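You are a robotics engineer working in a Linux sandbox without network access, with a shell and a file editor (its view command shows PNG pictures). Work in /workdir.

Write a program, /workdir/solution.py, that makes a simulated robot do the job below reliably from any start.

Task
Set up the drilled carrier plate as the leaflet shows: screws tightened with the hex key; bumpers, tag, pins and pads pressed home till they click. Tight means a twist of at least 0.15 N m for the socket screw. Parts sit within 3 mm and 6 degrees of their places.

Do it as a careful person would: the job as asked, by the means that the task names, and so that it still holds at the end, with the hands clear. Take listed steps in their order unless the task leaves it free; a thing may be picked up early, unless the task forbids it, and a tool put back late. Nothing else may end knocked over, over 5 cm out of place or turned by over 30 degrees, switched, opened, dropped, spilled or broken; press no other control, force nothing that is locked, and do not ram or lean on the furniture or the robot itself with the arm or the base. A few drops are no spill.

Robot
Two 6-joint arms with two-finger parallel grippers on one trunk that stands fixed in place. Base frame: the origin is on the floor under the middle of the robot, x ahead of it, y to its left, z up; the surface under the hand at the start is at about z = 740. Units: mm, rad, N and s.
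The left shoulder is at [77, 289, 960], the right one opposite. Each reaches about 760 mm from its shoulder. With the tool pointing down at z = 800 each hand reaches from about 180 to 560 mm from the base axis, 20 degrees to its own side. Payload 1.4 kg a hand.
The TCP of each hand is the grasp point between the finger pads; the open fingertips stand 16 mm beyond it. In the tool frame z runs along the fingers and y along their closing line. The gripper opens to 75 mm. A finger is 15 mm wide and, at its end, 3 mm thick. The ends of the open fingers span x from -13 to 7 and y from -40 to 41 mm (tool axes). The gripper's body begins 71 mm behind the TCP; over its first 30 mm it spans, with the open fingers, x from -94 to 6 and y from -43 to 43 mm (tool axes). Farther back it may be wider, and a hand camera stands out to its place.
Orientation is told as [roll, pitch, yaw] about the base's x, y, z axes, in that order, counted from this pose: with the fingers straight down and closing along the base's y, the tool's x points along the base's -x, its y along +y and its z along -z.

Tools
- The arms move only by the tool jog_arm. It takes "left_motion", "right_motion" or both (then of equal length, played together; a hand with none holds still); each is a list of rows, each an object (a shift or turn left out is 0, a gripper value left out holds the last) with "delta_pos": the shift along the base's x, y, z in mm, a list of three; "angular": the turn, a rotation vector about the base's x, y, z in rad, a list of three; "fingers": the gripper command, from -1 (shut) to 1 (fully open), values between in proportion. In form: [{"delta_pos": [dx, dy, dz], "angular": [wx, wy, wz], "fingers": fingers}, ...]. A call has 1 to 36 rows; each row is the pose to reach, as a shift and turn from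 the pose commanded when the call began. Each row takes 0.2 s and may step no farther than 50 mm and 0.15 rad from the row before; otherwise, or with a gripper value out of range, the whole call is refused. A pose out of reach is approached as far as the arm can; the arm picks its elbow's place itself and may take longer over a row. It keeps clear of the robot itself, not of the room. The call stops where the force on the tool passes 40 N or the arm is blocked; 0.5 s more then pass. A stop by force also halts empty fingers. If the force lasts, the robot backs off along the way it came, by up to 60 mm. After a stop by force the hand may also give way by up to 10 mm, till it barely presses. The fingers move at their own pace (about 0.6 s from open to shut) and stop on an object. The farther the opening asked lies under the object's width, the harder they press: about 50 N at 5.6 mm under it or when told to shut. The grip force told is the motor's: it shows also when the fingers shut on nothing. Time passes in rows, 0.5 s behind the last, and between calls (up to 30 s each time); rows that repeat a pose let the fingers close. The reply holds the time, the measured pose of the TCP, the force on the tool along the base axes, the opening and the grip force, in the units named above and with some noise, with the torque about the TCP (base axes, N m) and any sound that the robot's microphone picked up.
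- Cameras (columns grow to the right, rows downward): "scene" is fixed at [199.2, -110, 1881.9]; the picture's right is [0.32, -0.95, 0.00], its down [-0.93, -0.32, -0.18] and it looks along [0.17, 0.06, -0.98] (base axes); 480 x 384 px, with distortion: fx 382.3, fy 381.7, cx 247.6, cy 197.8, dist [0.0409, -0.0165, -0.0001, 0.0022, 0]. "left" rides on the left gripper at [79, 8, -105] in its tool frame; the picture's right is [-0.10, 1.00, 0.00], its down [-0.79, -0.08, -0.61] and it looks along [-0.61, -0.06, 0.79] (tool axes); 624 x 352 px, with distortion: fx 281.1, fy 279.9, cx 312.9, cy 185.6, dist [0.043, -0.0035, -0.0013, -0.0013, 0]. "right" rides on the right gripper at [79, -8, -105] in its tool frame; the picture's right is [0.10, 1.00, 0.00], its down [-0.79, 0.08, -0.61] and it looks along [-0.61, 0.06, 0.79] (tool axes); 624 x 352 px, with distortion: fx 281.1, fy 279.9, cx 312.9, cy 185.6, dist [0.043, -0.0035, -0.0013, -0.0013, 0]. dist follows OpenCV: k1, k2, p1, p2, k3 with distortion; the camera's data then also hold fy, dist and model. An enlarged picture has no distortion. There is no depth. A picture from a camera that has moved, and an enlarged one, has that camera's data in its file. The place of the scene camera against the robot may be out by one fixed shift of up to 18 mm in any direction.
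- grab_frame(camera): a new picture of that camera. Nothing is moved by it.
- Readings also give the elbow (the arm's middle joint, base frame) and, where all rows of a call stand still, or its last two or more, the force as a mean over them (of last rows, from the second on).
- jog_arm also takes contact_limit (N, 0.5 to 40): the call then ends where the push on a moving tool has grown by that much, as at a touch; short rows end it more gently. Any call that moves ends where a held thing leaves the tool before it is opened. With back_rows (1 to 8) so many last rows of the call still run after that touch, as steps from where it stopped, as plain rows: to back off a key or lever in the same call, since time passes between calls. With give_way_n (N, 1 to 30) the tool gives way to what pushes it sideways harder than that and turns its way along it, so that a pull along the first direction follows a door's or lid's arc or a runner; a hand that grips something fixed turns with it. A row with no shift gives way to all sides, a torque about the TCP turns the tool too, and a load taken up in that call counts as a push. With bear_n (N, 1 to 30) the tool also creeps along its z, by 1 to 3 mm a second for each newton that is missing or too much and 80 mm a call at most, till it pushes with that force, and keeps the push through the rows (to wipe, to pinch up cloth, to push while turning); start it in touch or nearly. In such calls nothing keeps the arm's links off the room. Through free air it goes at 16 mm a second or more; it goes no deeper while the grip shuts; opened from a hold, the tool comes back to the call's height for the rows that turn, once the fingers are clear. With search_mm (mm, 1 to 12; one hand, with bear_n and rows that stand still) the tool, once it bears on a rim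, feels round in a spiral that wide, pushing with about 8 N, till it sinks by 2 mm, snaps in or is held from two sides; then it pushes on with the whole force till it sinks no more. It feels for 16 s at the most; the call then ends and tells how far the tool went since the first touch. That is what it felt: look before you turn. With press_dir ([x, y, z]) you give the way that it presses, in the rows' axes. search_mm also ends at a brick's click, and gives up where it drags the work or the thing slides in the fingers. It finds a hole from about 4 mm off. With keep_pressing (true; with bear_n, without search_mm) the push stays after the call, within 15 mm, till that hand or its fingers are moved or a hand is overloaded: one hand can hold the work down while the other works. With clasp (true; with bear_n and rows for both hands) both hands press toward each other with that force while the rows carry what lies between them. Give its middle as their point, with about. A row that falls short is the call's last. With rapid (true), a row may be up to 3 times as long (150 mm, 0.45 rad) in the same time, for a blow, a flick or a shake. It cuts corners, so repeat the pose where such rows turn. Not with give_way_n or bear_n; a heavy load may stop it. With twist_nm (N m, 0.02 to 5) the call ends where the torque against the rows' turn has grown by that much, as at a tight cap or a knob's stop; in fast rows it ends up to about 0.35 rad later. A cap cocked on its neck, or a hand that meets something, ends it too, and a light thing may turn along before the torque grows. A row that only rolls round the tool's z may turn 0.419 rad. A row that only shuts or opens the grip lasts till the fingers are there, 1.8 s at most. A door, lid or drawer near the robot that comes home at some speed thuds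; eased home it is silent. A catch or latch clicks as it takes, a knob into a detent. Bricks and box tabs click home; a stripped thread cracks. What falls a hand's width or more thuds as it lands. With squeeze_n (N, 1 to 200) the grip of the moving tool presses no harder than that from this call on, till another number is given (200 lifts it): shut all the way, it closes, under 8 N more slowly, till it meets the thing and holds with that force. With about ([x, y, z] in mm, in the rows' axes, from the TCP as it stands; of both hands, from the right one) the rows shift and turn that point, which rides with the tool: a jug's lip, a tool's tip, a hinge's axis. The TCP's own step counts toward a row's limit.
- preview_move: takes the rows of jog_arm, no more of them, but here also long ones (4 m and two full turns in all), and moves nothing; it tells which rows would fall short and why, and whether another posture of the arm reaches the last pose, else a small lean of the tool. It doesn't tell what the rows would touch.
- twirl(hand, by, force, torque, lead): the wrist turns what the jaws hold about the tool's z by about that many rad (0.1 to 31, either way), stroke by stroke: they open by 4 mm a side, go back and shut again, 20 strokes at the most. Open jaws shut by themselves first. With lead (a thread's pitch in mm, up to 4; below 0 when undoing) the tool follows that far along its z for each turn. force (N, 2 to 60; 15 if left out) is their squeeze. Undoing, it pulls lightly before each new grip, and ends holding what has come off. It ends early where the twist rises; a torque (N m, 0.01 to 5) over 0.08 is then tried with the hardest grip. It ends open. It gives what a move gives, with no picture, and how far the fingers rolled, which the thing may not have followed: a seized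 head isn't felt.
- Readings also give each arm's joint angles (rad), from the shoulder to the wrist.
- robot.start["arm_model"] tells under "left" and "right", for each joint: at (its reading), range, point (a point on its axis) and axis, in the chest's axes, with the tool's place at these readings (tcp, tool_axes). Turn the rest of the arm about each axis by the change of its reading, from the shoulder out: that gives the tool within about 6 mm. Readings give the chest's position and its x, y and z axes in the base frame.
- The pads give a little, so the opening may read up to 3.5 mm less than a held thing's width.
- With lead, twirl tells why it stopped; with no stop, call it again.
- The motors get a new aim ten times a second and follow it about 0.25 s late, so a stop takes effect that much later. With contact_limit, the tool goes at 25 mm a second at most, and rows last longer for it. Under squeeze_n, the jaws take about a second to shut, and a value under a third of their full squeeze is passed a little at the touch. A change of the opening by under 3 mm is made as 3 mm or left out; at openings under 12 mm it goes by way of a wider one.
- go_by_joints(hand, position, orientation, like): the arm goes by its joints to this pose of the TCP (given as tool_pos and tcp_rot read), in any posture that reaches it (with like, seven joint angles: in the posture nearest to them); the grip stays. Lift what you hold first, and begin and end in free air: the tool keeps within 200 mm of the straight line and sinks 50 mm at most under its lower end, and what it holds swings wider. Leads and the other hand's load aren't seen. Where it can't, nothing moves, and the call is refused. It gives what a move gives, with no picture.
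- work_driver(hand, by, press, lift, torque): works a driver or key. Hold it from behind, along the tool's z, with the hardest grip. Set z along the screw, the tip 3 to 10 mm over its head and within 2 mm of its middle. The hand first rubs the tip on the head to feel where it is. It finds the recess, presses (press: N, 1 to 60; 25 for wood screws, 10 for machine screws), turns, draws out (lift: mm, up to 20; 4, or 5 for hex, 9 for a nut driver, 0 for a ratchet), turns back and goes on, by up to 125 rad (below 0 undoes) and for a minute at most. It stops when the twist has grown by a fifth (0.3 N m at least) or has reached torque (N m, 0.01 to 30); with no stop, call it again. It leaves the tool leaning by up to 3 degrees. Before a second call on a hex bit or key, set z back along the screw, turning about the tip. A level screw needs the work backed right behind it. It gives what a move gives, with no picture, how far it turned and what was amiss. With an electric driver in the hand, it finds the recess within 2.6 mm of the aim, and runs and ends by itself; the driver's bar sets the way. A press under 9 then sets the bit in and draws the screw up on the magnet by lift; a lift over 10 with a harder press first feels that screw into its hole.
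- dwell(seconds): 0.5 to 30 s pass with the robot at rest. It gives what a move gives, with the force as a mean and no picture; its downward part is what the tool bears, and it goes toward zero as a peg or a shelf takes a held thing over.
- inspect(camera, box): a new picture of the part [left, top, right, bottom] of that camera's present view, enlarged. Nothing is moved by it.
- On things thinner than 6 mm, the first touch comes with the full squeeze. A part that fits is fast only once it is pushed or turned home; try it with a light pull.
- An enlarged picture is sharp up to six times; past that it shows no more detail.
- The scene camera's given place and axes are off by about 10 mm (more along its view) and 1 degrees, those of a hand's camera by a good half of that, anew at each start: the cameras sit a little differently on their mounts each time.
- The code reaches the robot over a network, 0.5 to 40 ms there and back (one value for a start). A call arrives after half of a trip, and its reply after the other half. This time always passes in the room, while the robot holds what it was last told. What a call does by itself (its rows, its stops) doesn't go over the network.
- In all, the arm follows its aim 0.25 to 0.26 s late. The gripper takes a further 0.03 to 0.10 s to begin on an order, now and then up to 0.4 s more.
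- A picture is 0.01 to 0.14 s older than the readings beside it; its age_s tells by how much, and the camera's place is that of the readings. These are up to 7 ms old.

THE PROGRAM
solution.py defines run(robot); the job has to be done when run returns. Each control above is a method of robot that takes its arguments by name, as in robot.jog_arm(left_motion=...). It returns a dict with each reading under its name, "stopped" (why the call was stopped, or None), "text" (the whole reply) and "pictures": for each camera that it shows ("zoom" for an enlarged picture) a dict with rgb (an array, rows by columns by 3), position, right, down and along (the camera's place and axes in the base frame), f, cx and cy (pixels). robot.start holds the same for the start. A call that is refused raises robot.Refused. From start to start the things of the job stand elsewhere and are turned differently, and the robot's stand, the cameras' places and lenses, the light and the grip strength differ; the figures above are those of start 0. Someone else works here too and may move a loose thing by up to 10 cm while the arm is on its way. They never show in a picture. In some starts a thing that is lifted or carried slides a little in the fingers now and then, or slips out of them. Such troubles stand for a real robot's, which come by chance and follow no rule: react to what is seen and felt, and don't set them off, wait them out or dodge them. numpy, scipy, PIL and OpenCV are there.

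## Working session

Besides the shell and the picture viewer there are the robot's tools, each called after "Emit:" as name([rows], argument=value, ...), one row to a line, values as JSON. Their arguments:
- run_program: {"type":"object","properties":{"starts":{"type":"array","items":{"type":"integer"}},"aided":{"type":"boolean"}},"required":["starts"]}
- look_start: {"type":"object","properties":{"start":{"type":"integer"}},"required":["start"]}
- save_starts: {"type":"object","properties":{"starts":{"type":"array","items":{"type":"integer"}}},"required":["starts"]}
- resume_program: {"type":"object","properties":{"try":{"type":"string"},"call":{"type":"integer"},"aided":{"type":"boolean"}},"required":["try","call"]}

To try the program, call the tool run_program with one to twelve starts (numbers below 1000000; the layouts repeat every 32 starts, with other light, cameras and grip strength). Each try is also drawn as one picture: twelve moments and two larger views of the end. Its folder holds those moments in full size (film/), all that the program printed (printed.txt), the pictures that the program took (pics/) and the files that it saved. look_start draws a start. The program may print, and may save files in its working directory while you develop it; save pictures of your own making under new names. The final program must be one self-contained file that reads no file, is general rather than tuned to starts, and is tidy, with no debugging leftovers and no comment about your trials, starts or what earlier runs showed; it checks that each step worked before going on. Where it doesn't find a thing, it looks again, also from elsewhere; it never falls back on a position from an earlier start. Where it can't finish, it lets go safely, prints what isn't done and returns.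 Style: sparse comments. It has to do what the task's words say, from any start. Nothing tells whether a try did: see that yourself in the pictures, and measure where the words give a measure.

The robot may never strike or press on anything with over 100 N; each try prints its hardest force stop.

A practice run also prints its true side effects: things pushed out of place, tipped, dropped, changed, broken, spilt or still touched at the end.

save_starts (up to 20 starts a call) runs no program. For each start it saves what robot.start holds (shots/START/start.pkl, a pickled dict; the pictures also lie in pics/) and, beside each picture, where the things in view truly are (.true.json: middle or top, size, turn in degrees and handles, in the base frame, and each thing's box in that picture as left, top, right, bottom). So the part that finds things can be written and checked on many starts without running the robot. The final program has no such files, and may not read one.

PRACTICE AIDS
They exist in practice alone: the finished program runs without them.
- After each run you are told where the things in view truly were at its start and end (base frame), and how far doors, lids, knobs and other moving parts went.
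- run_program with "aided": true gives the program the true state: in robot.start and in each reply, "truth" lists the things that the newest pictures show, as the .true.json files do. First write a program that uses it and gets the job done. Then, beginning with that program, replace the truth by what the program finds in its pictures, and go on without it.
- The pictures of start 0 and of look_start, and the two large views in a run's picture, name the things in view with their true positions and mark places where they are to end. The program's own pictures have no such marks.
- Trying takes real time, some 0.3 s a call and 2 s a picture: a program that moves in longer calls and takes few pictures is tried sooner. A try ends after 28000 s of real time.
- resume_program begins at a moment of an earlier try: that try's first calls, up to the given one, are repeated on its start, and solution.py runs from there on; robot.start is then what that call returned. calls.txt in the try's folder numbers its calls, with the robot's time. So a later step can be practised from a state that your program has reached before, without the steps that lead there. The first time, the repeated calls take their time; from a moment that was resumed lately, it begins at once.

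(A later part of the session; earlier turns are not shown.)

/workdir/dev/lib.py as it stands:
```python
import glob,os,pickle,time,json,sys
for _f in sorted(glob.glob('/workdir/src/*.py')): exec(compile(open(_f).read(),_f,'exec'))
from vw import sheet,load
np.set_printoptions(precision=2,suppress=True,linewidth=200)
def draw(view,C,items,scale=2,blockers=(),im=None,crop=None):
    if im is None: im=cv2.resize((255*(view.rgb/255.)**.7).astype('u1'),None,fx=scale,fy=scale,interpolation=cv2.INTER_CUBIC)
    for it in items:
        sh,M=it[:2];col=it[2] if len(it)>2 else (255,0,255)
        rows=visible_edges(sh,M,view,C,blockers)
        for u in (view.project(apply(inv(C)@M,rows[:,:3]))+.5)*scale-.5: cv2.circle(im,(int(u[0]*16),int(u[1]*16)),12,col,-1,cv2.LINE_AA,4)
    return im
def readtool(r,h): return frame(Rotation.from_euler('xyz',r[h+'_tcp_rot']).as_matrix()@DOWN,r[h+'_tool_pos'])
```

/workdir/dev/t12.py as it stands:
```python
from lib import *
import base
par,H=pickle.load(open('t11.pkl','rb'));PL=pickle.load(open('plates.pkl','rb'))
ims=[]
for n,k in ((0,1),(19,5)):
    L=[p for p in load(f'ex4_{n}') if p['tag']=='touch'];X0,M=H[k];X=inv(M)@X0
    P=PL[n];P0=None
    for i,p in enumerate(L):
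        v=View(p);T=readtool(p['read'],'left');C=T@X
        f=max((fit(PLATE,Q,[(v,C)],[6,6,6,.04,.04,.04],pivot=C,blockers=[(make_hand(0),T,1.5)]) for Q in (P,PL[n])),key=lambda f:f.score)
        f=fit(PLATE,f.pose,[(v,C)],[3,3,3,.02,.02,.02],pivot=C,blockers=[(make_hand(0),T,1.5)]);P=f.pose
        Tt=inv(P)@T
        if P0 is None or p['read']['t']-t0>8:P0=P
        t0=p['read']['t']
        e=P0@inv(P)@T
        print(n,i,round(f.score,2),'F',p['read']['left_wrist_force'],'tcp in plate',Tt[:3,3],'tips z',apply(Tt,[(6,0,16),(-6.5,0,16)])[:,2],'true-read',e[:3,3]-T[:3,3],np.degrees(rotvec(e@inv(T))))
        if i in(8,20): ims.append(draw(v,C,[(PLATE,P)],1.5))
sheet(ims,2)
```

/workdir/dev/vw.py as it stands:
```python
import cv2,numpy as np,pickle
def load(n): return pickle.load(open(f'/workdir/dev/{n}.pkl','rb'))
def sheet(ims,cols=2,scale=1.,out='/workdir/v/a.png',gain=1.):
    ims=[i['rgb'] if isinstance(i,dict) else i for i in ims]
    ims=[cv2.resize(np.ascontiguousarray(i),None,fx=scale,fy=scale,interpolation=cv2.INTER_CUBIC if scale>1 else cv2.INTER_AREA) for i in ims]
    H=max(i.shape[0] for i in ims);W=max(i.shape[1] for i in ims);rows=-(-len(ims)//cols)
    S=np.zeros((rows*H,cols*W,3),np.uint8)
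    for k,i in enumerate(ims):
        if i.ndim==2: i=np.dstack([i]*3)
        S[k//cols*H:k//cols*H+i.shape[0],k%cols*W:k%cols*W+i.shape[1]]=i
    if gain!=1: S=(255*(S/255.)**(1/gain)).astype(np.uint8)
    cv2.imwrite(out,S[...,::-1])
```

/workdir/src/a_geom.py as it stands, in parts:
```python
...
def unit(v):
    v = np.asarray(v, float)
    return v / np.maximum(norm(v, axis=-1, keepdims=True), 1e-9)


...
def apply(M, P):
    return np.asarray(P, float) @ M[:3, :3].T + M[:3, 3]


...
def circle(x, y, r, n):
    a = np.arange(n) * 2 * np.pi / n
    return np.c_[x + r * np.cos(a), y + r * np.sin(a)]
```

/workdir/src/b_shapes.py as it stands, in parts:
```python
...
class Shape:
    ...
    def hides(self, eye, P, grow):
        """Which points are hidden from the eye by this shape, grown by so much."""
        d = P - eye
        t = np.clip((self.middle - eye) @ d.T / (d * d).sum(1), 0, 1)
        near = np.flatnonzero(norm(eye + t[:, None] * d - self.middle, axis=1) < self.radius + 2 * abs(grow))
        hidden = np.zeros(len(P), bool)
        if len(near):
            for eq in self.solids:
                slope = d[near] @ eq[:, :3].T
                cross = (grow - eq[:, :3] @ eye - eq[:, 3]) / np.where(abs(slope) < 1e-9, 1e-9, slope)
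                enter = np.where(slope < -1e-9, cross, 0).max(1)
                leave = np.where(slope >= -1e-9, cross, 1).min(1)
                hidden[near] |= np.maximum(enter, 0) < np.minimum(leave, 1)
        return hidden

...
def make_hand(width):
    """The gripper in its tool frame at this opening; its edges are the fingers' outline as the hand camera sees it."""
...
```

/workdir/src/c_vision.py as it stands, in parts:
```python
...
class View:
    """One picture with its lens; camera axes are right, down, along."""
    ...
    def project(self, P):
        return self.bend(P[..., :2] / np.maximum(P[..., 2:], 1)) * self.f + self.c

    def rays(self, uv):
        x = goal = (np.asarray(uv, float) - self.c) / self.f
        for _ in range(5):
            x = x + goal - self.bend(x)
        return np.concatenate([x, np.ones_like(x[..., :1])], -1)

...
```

View /workdir/v/a.png

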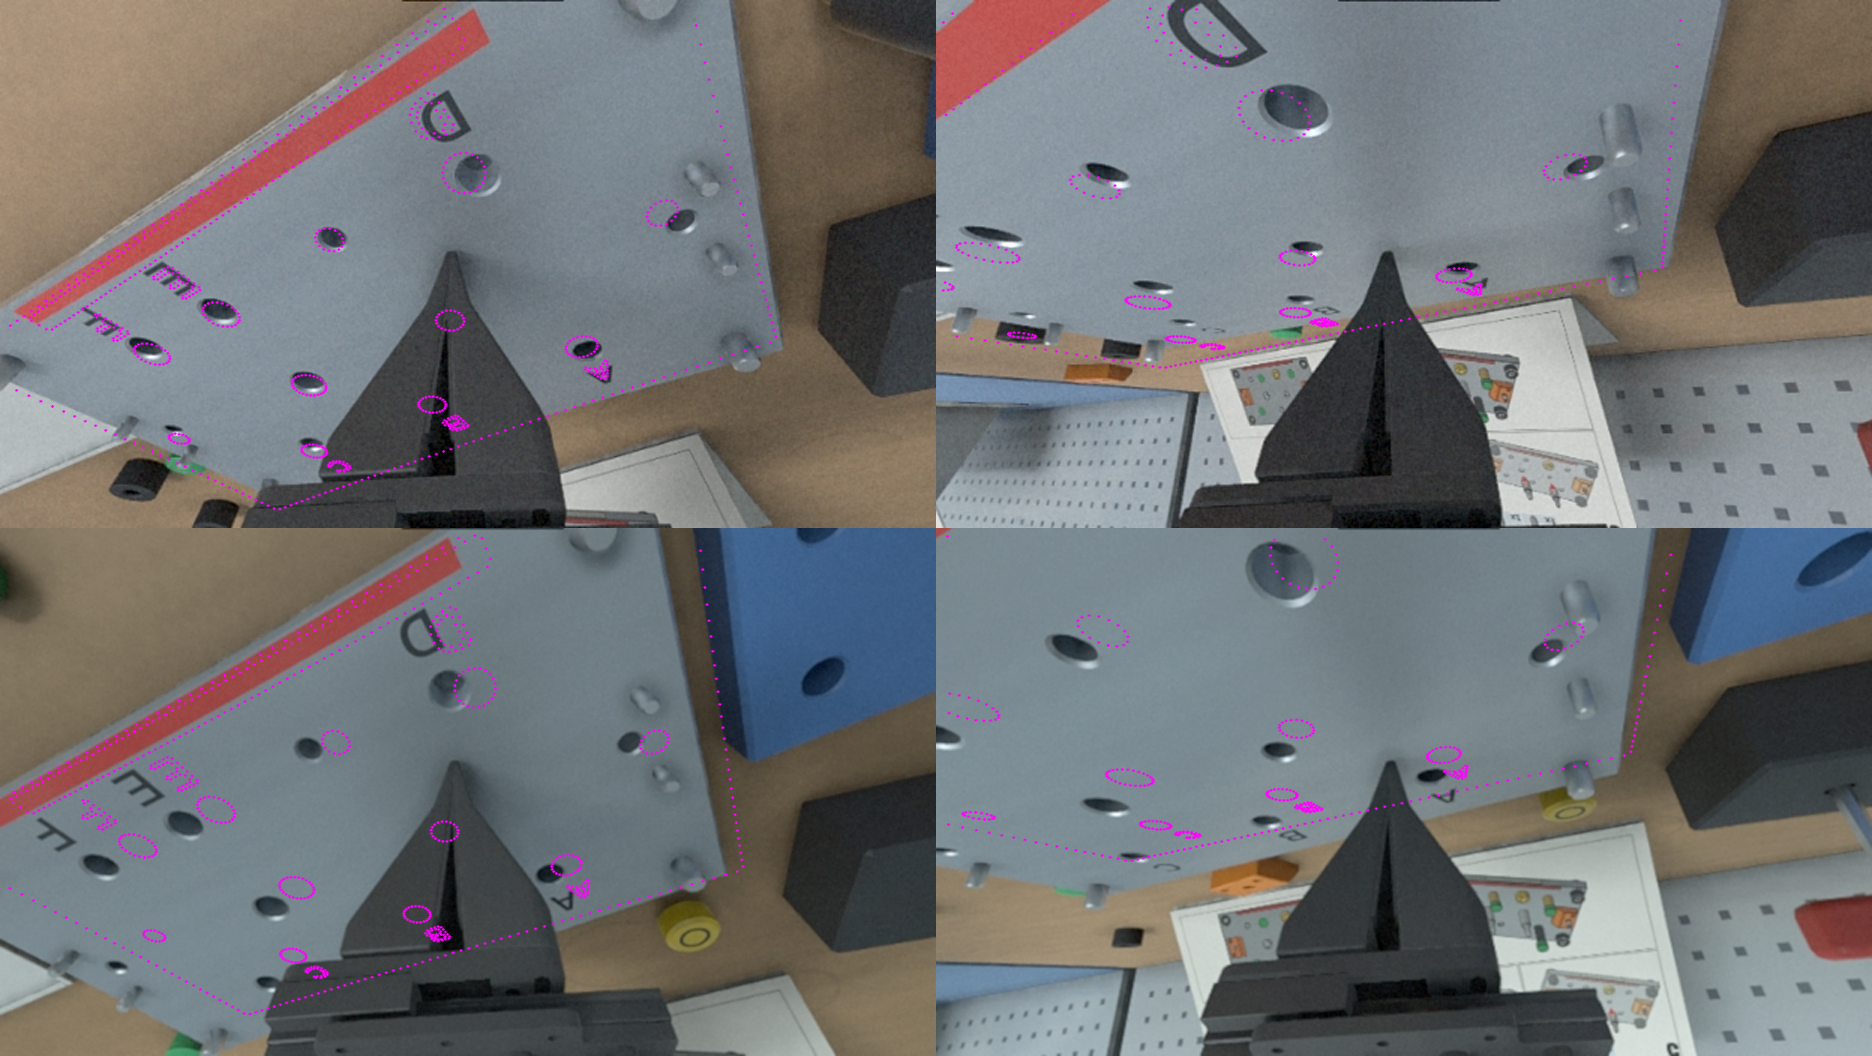

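```bash
cd /workdir; python - <<'E'
s=open('src/b_shapes.py').read()
s=s.replace("hidden[near] |= np.maximum(enter, 0) < np.minimum(leave, 1)","hidden[near] |= (enter > 0.12) & (enter < np.minimum(leave, 1))")
open('src/b_shapes.py','w').write(s)
E
cd dev; python t12.py | cut -c1-170 | awk 'NR%2==1'
```

```text
0 0 0.76 F [-0.8, 1.1, -0.9] tcp in plate [-24.85  57.49  85.84] tips z [69.54 70.22] true-read [ 0. -0. -0.] [-0.  0.  0.]
0 2 0.76 F [0.1, 0.0, -0.4] tcp in plate [-24.18  56.86  33.72] tips z [17.42 18.09] true-read [-1.7   1.75 -0.  ] [ 0.04  0.16 -0.08]
0 4 0.76 F [0.4, 0.7, 0.3] tcp in plate [-24.03  56.71  26.34] tips z [10.05 10.7 ] true-read [-1.97  1.73  0.02] [ 0.1   0.13 -0.09]
0 6 0.77 F [0.1, -0.5, 0.1] tcp in plate [-24.63  57.03  17.67] tips z [1.39 2.02] true-read [-2.02  2.33  0.2 ] [ 0.11  0.23 -0.11]
0 8 0.76 F [1.3, -0.7, 4.8] tcp in plate [-24.35  56.87  16.57] tips z [0.28 0.92] true-read [-2.    2.2   0.08] [ 0.07  0.17 -0.11]
0 10 0.76 F [0.1, -0.7, 6.8] tcp in plate [-24.37  56.89  16.56] tips z [0.27 0.92] true-read [-2.12  2.02  0.28] [ 0.06  0.16 -0.11]
0 12 0.75 F [-0.8, 0.1, 10.1] tcp in plate [-24.38  56.88  16.56] tips z [0.26 0.92] true-read [-1.94  2.01  0.47] [ 0.04  0.13 -0.12]
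0 14 0.77 F [-1.2, 1.7, 12.3] tcp in plate [-24.38  56.88  16.55] tips z [0.26 0.92] true-read [-2.03  1.91  0.67] [ 0.04  0.11 -0.12]
0 16 0.76 F [-3.8, 1.8, 16.1] tcp in plate [-24.38  56.88  16.57] tips z [0.28 0.94] true-read [-2.03  1.91  0.99] [ 0.03  0.09 -0.12]
0 18 0.64 F [-0.9, 1.3, 3.6] tcp in plate [13.91 66.19 17.2 ] tips z [0.42 6.89] true-read [-0.98  1.55  0.56] [-0.03  0.01 -0.2 ]
0 20 0.64 F [-5.6, 2.2, 9.5] tcp in plate [13.96 66.14 17.16] tips z [0.37 6.86] true-read [-0.93  1.8   0.61] [-0.13 -0.03 -0.12]
0 22 0.63 F [-6.3, 2.3, 12.5] tcp in plate [14.17 66.04 17.16] tips z [0.38 6.89] true-read [-0.92  1.69  0.8 ] [-0.13 -0.01 -0.25]
0 24 0.64 F [-9.9, 4.4, 18.6] tcp in plate [14.29 65.96 17.14] tips z [0.36 6.88] true-read [-1.11  1.62  1.07] [-0.16 -0.05 -0.26]
0 26 0.63 F [-12.3, 4.7, 23.2] tcp in plate [16.1  65.18 17.11] tips z [0.36 6.96] true-read [-0.92  1.89  1.36] [-0.11 -0.12 -0.18]
0 28 0.62 F [-11.8, 5.6, 24.6] tcp in plate [22.76 61.98 17.06] tips z [0.41 7.3 ] true-read [-1.04  1.15  1.46] [-0.1  -0.11 -0.05]
19 0 0.74 F [0.3, -1.0, 0.2] tcp in plate [-19.21  67.1   87.8 ] tips z [72.13 71.51] true-read [-0. -0. -0.] [-0. -0.  0.]
19 2 0.77 F [-0.2, 0.5, -0.6] tcp in plate [-19.64  67.04  36.91] tips z [21.27 20.6 ] true-read [ 1.73 -3.41  0.74] [ 0.02  0.12 -0.06]
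19 4 0.76 F [0.6, 0.7, 0.8] tcp in plate [-20.44  67.35  27.85] tips z [12.21 11.54] true-read [ 1.98 -3.68  0.55] [-0.05  0.06 -0.06]
19 6 0.77 F [0.5, -0.4, 0.8] tcp in plate [-19.82  67.13  19.74] tips z [4.1  3.43] true-read [ 2.32 -4.11  1.  ] [ 0.03 -0.02 -0.04]
19 8 0.76 F [-1.4, 0.4, 3.4] tcp in plate [-19.66  67.07  16.54] tips z [0.9  0.23] true-read [ 2.1  -4.28  1.42] [ 0.05  0.07 -0.05]
19 10 0.77 F [0.0, 0.2, 7.2] tcp in plate [-19.66  67.07  16.55] tips z [0.9  0.24] true-read [ 2.   -4.07  2.03] [0.07 0.07 0.06]
19 12 0.77 F [0.0, 0.0, 10.6] tcp in plate [-19.66  67.07  16.54] tips z [0.9  0.24] true-read [ 1.99 -4.27  2.73] [ 0.07  0.07 -0.06]
19 14 0.77 F [-0.3, 0.5, 13.1] tcp in plate [-19.66  67.08  16.56] tips z [0.92 0.26] true-read [ 1.89 -4.06  3.34] [0.04 0.08 0.05]
19 16 0.77 F [-2.3, 1.2, 15.6] tcp in plate [-19.67  67.08  16.52] tips z [0.88 0.22] true-read [ 1.79 -4.26  3.9 ] [0.04 0.07 0.05]
19 18 0.61 F [-3.4, 0.9, 10.6] tcp in plate [20.12 72.83 17.49] tips z [0.47 5.83] true-read [ 1.59 -1.49  2.42] [0.03 0.   0.14]
19 20 0.62 F [-4.2, 2.1, 14.8] tcp in plate [24.11 71.49 17.36] tips z [0.38 5.94] true-read [ 1.96 -1.8   3.19] [-0.03 -0.04  0.17]
19 22 0.62 F [-6.5, 1.5, 15.7] tcp in plate [28.16 70.31 17.34] tips z [0.38 6.15] true-read [ 1.98 -1.53  3.95] [-0.02 -0.04  0.25]
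19 24 0.64 F [-7.3, 2.4, 18.5] tcp in plate [33.26 68.82 17.33] tips z [0.42 6.42] true-read [ 2.04 -1.7   4.71] [-0.09 -0.11  0.21]
19 26 0.63 F [-7.5, 1.4, 20.8] tcp in plate [41.36 66.27 17.2 ] tips z [0.39 6.74] true-read [ 2.49 -2.18  5.38] [-0.08 -0.11  0.35]
19 28 0.63 F [-6.5, 0.5, 21.8] tcp in plate [52.89 62.67 16.98] tips z [0.31 7.12] true-read [ 2.65 -2.75  6.09] [-0.1  -0.08  0.56]
19 30 0.64 F [-9.5, 2.6, 24.3] tcp in plate [62.15 59.89 16.75] tips z [0.24 7.45] true-read [ 2.96 -2.98  6.94] [-0.23 -0.13  0.6 ]
19 32 0.63 F [-9.7, 2.2, 25.2] tcp in plate [72.74 56.63 16.48] tips z [0.17 7.83] true-read [ 3.69 -2.81  7.53] [-0.33 -0.23  0.74]
```

View /workdir/v/a.png

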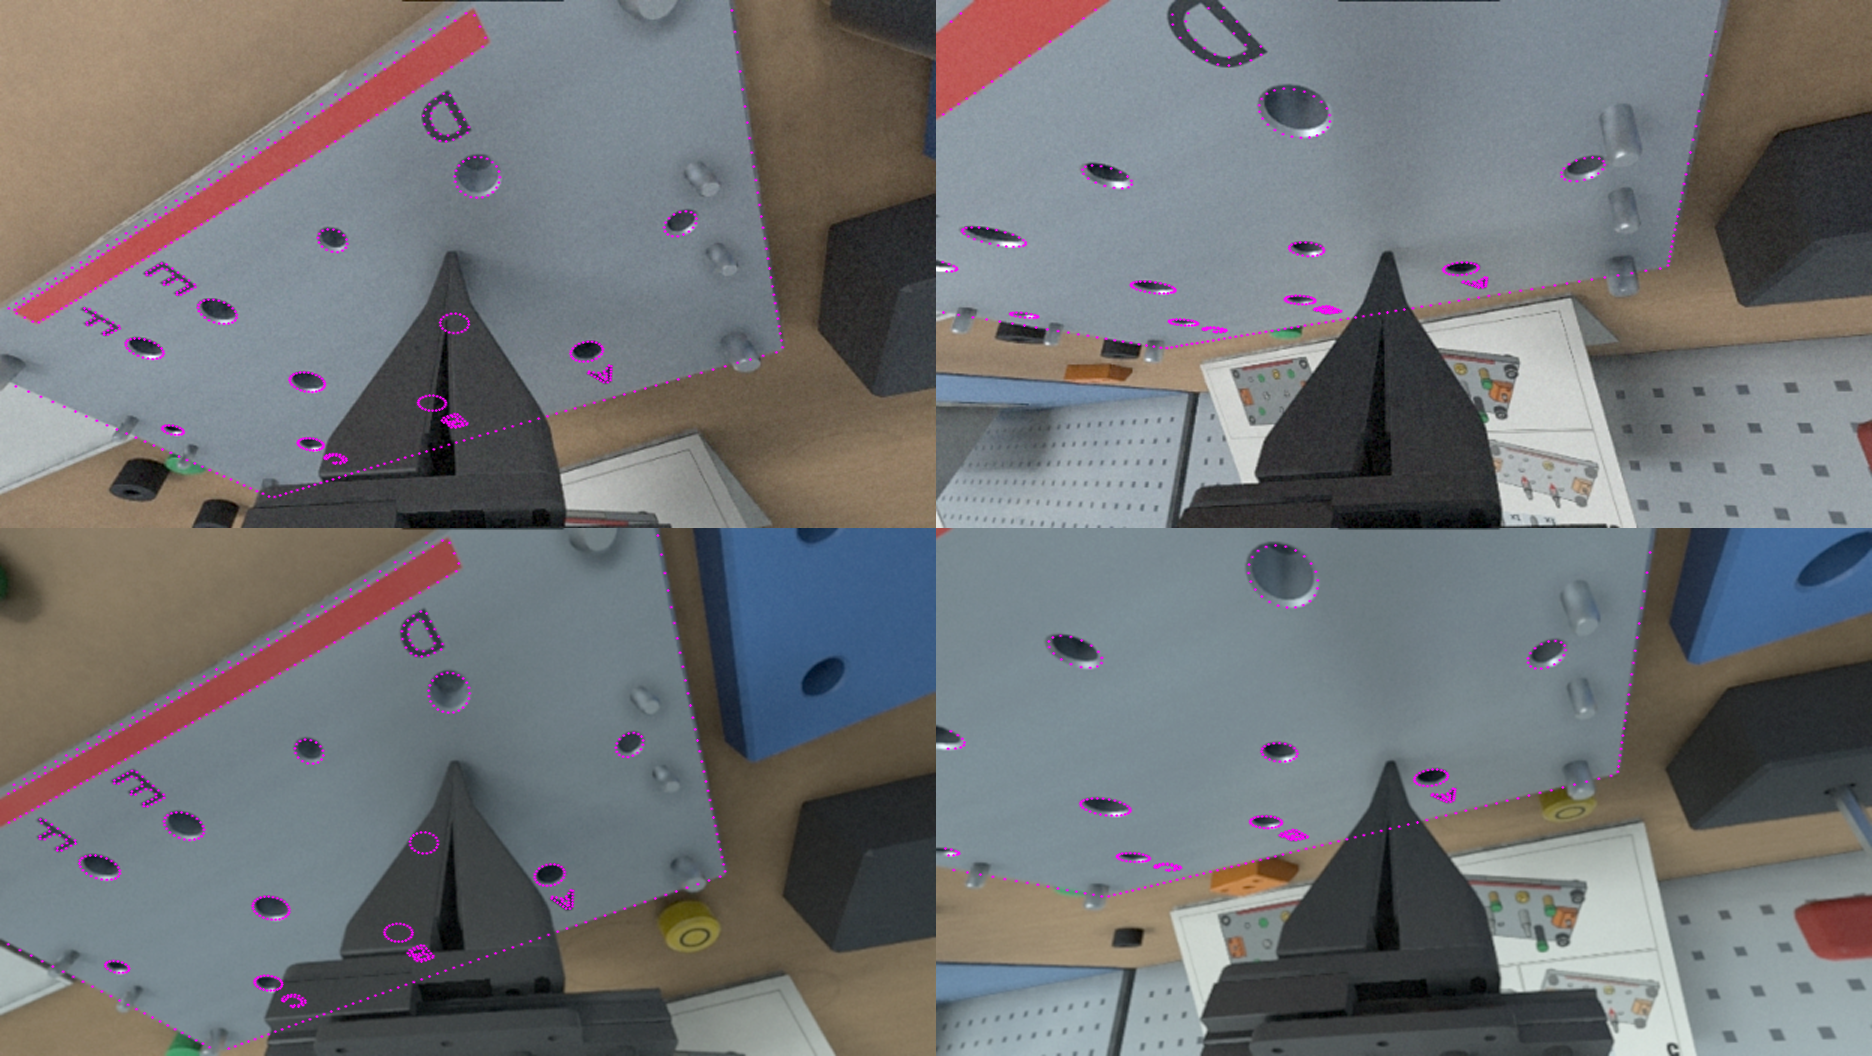

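```bash
cd /workdir
cd dev; python -c "
from vw import *
sheet([pickle.load(open(f'../shots/{s}/start.pkl','rb'))['pictures']['scene'] for s in range(32)],cols=6,scale=.66,gain=1.3)
s=pickle.load(open('../shots/1/start.pkl','rb'));print([j['range'] for j in s['arm_model']['left']['joints']] if 'joints' in s['arm_model']['left'] else s['arm_model']['left'])
"
```

```text
{'at': [-0.42795, 0.09303, 0.0, 1.78338, 1.26432, 1.59104, -0.42499], 'range': [[-2.58309, 3.01942], [-1.53589, 2.05949], [0.0, 0.0], [0.03491, 3.05433], [-1.53589, 1.53589], [0.03491, 3.10669], [-2.05949, 2.05949]], 'point': [[60.0, 300.0, -40.9], [78.2, 308.3, 0.0], [78.2, 308.3, 0.0], [100.5, 318.5, 262.9], [329.5, 422.9, 246.3], [365.5, 439.3, 172.4], [329.3, 423.6, 137.0]], 'axis': [[0.0, 0.0, -1.0], [-0.4149, 0.9099, 0.0], [0.0, 0.0, 0.0], [-0.4149, 0.9099, 0.0], [-0.4149, 0.9099, 0.0], [0.9099, 0.4149, 0.0008], [0.0077, -0.0187, 0.9998]], 'slides': [False, False, False, False, False, False, False], 'tcp': [284.3, 425.9, 6.4], 'tool_axes': [[-1.0, -0.0029, 0.0076], [-0.0027, 0.9998, 0.0187], [-0.0077, 0.0187, -0.9998]]}
```

View /workdir/v/a.png

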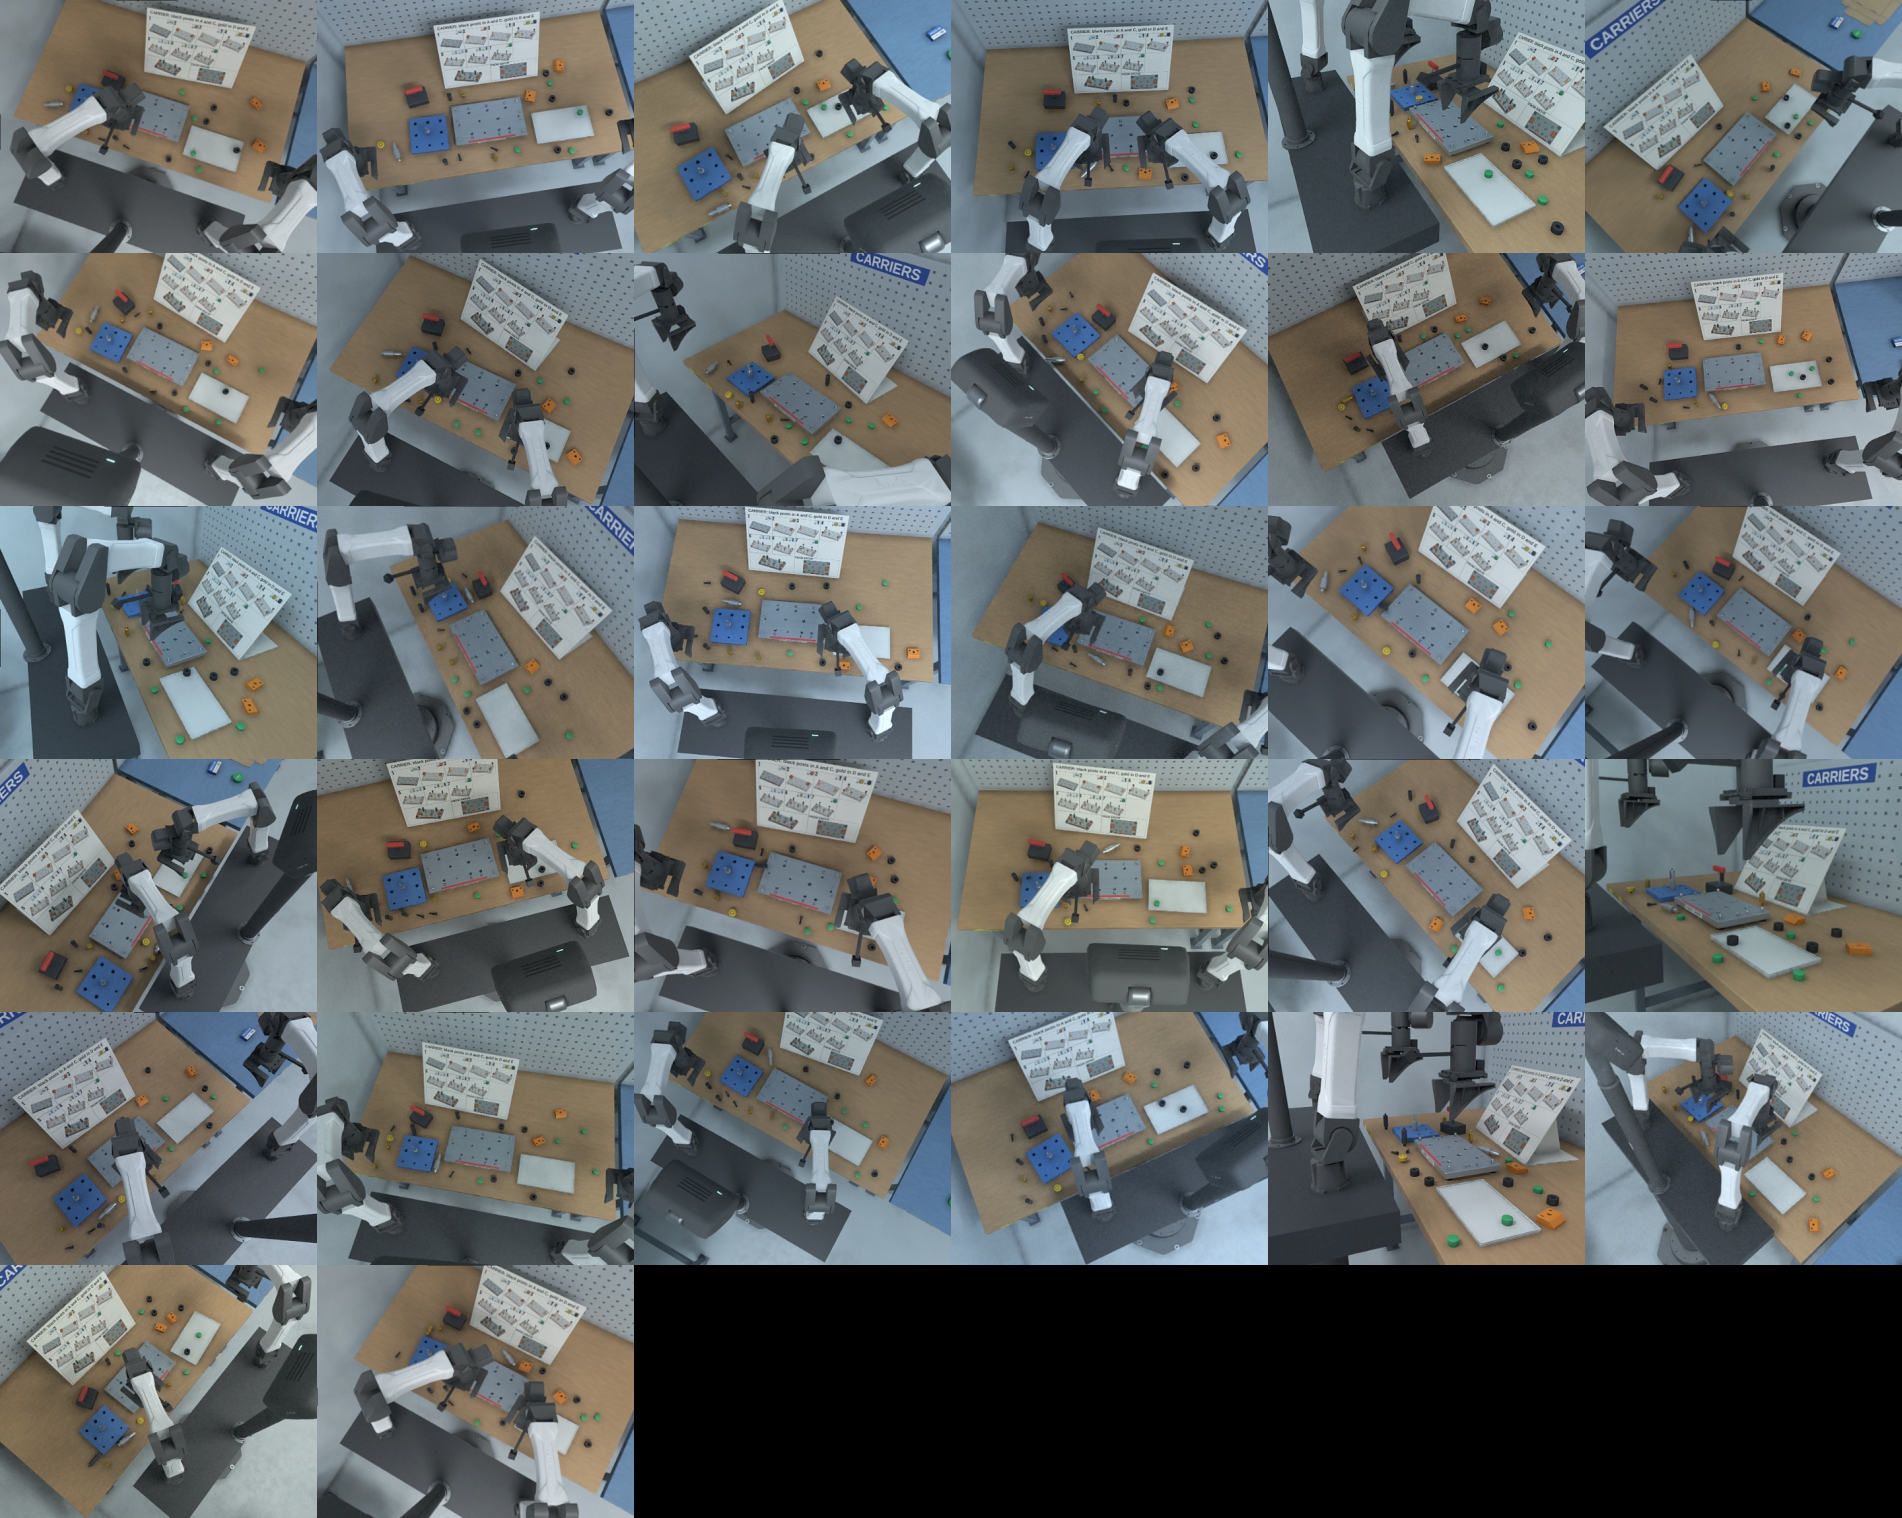

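```bash
cd /workdir/dev; cat > t13.py <<'E'
from lib import *
ims=[]
for s in (13,28,14,4,23,0):
    v=View(pickle.load(open(f'../shots/{s}/start.pkl','rb'))['pictures']['scene'])
    im=cv2.resize((255*(v.rgb/255.)**.55).astype('u1'),None,fx=1.3,fy=1.3)
    B=box(*[float(a) for a in sys.argv[1:]])
    for i in range(8):
        for j in range(i):
            if (B[i]!=B[j]).sum()==1:
                P=apply(inv(v.told),B[i]+np.linspace(0,1,40)[:,None]*(B[j]-B[i]));P=P[P[:,2]>50]
                for u in v.project(P)*1.3: cv2.circle(im,tuple(int(a) for a in u),1,(255,0,255),-1)
    ims.append(im)
sheet(ims,3)
E
python t13.py -120 140 -400 400 840 895
```

```text
(no output)
```

View /workdir/v/a.png

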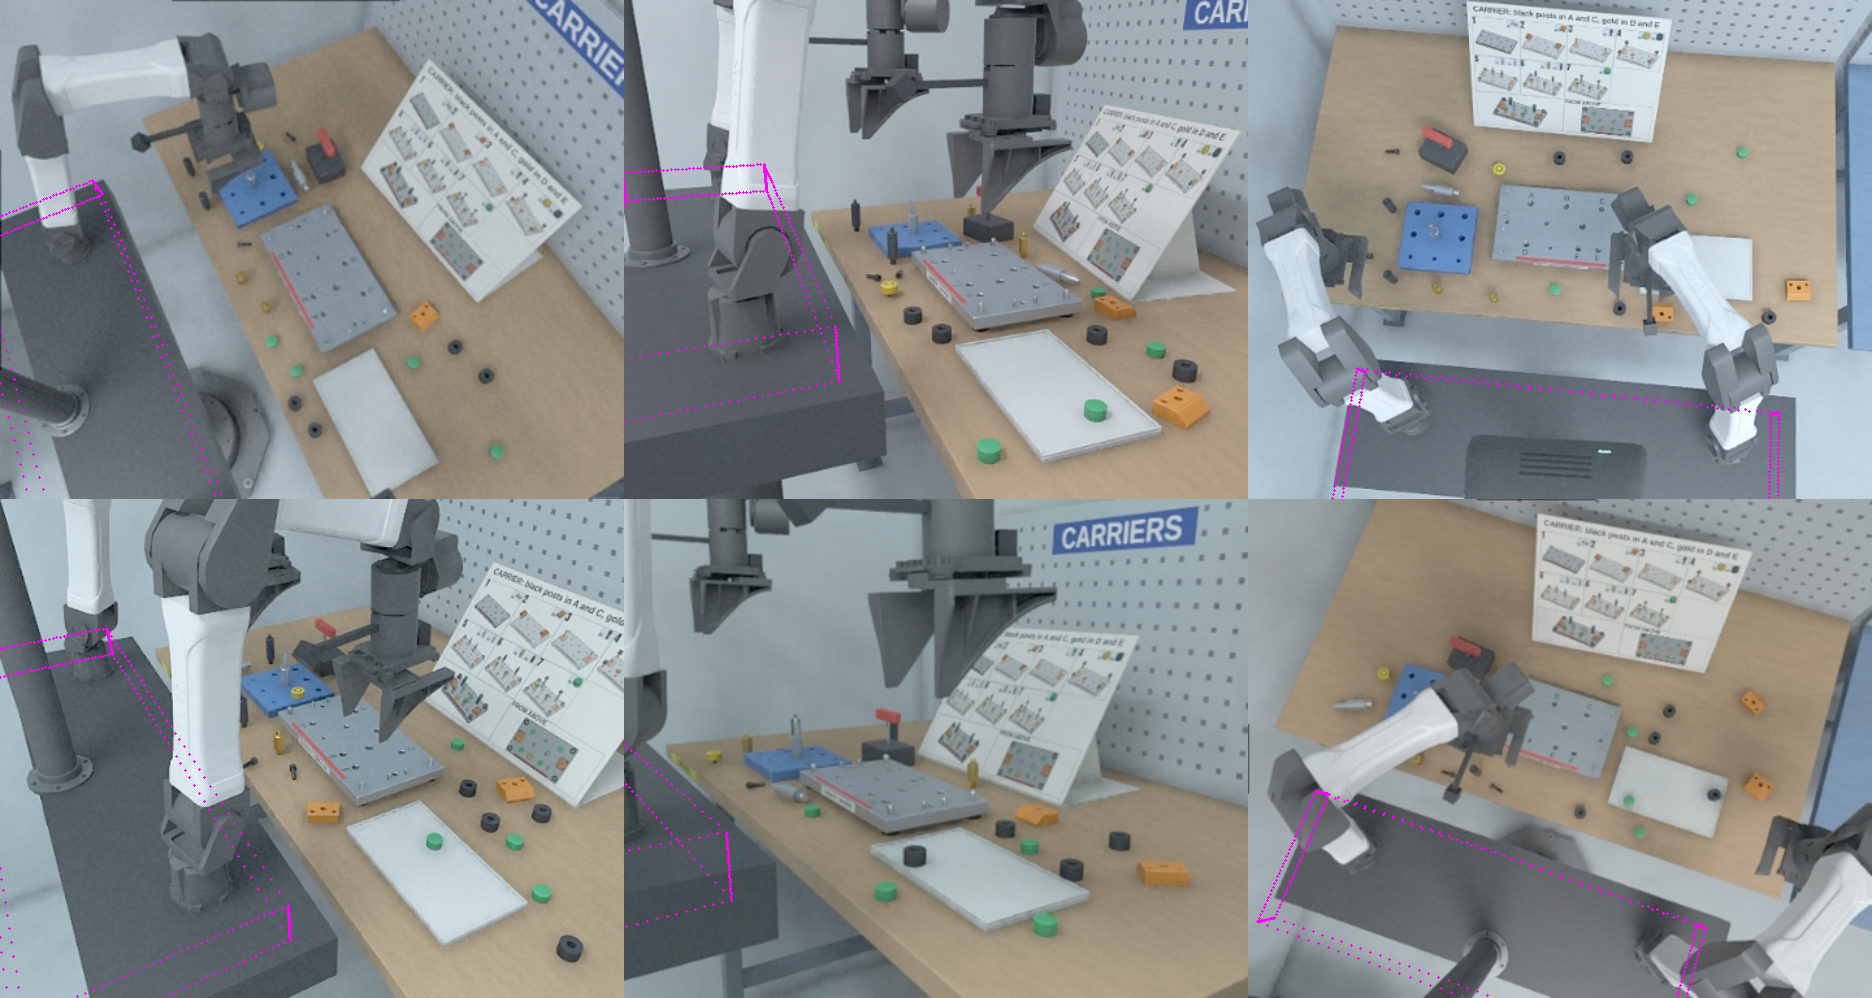

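```bash
cd /workdir/dev; cat > t14.py <<'E'
from lib import *
def tri(obs):
    A=0;b=0
    for s,u,w in obs:
        v=View(pickle.load(open(f'../shots/{s}/start.pkl','rb'))['pictures']['scene']);d=unit(v.told[:3,:3]@v.rays((u/1.3,w/1.3)));Q=np.eye(3)-np.outer(d,d);A=A+Q;b=b+Q@v.told[:3,3]
    return np.linalg.solve(A,b)
print(tri([(28,261,386),(23,154,370),(4,337,439),(14,548,397),(0,482,426)]),tri([(28,261,453),(23,154,438),(4,337,472),(14,545,397)]))
E
python t14.py
```

```text
[ 168.15 -445.05  868.36] [ 169.9  -447.78  811.91]
```

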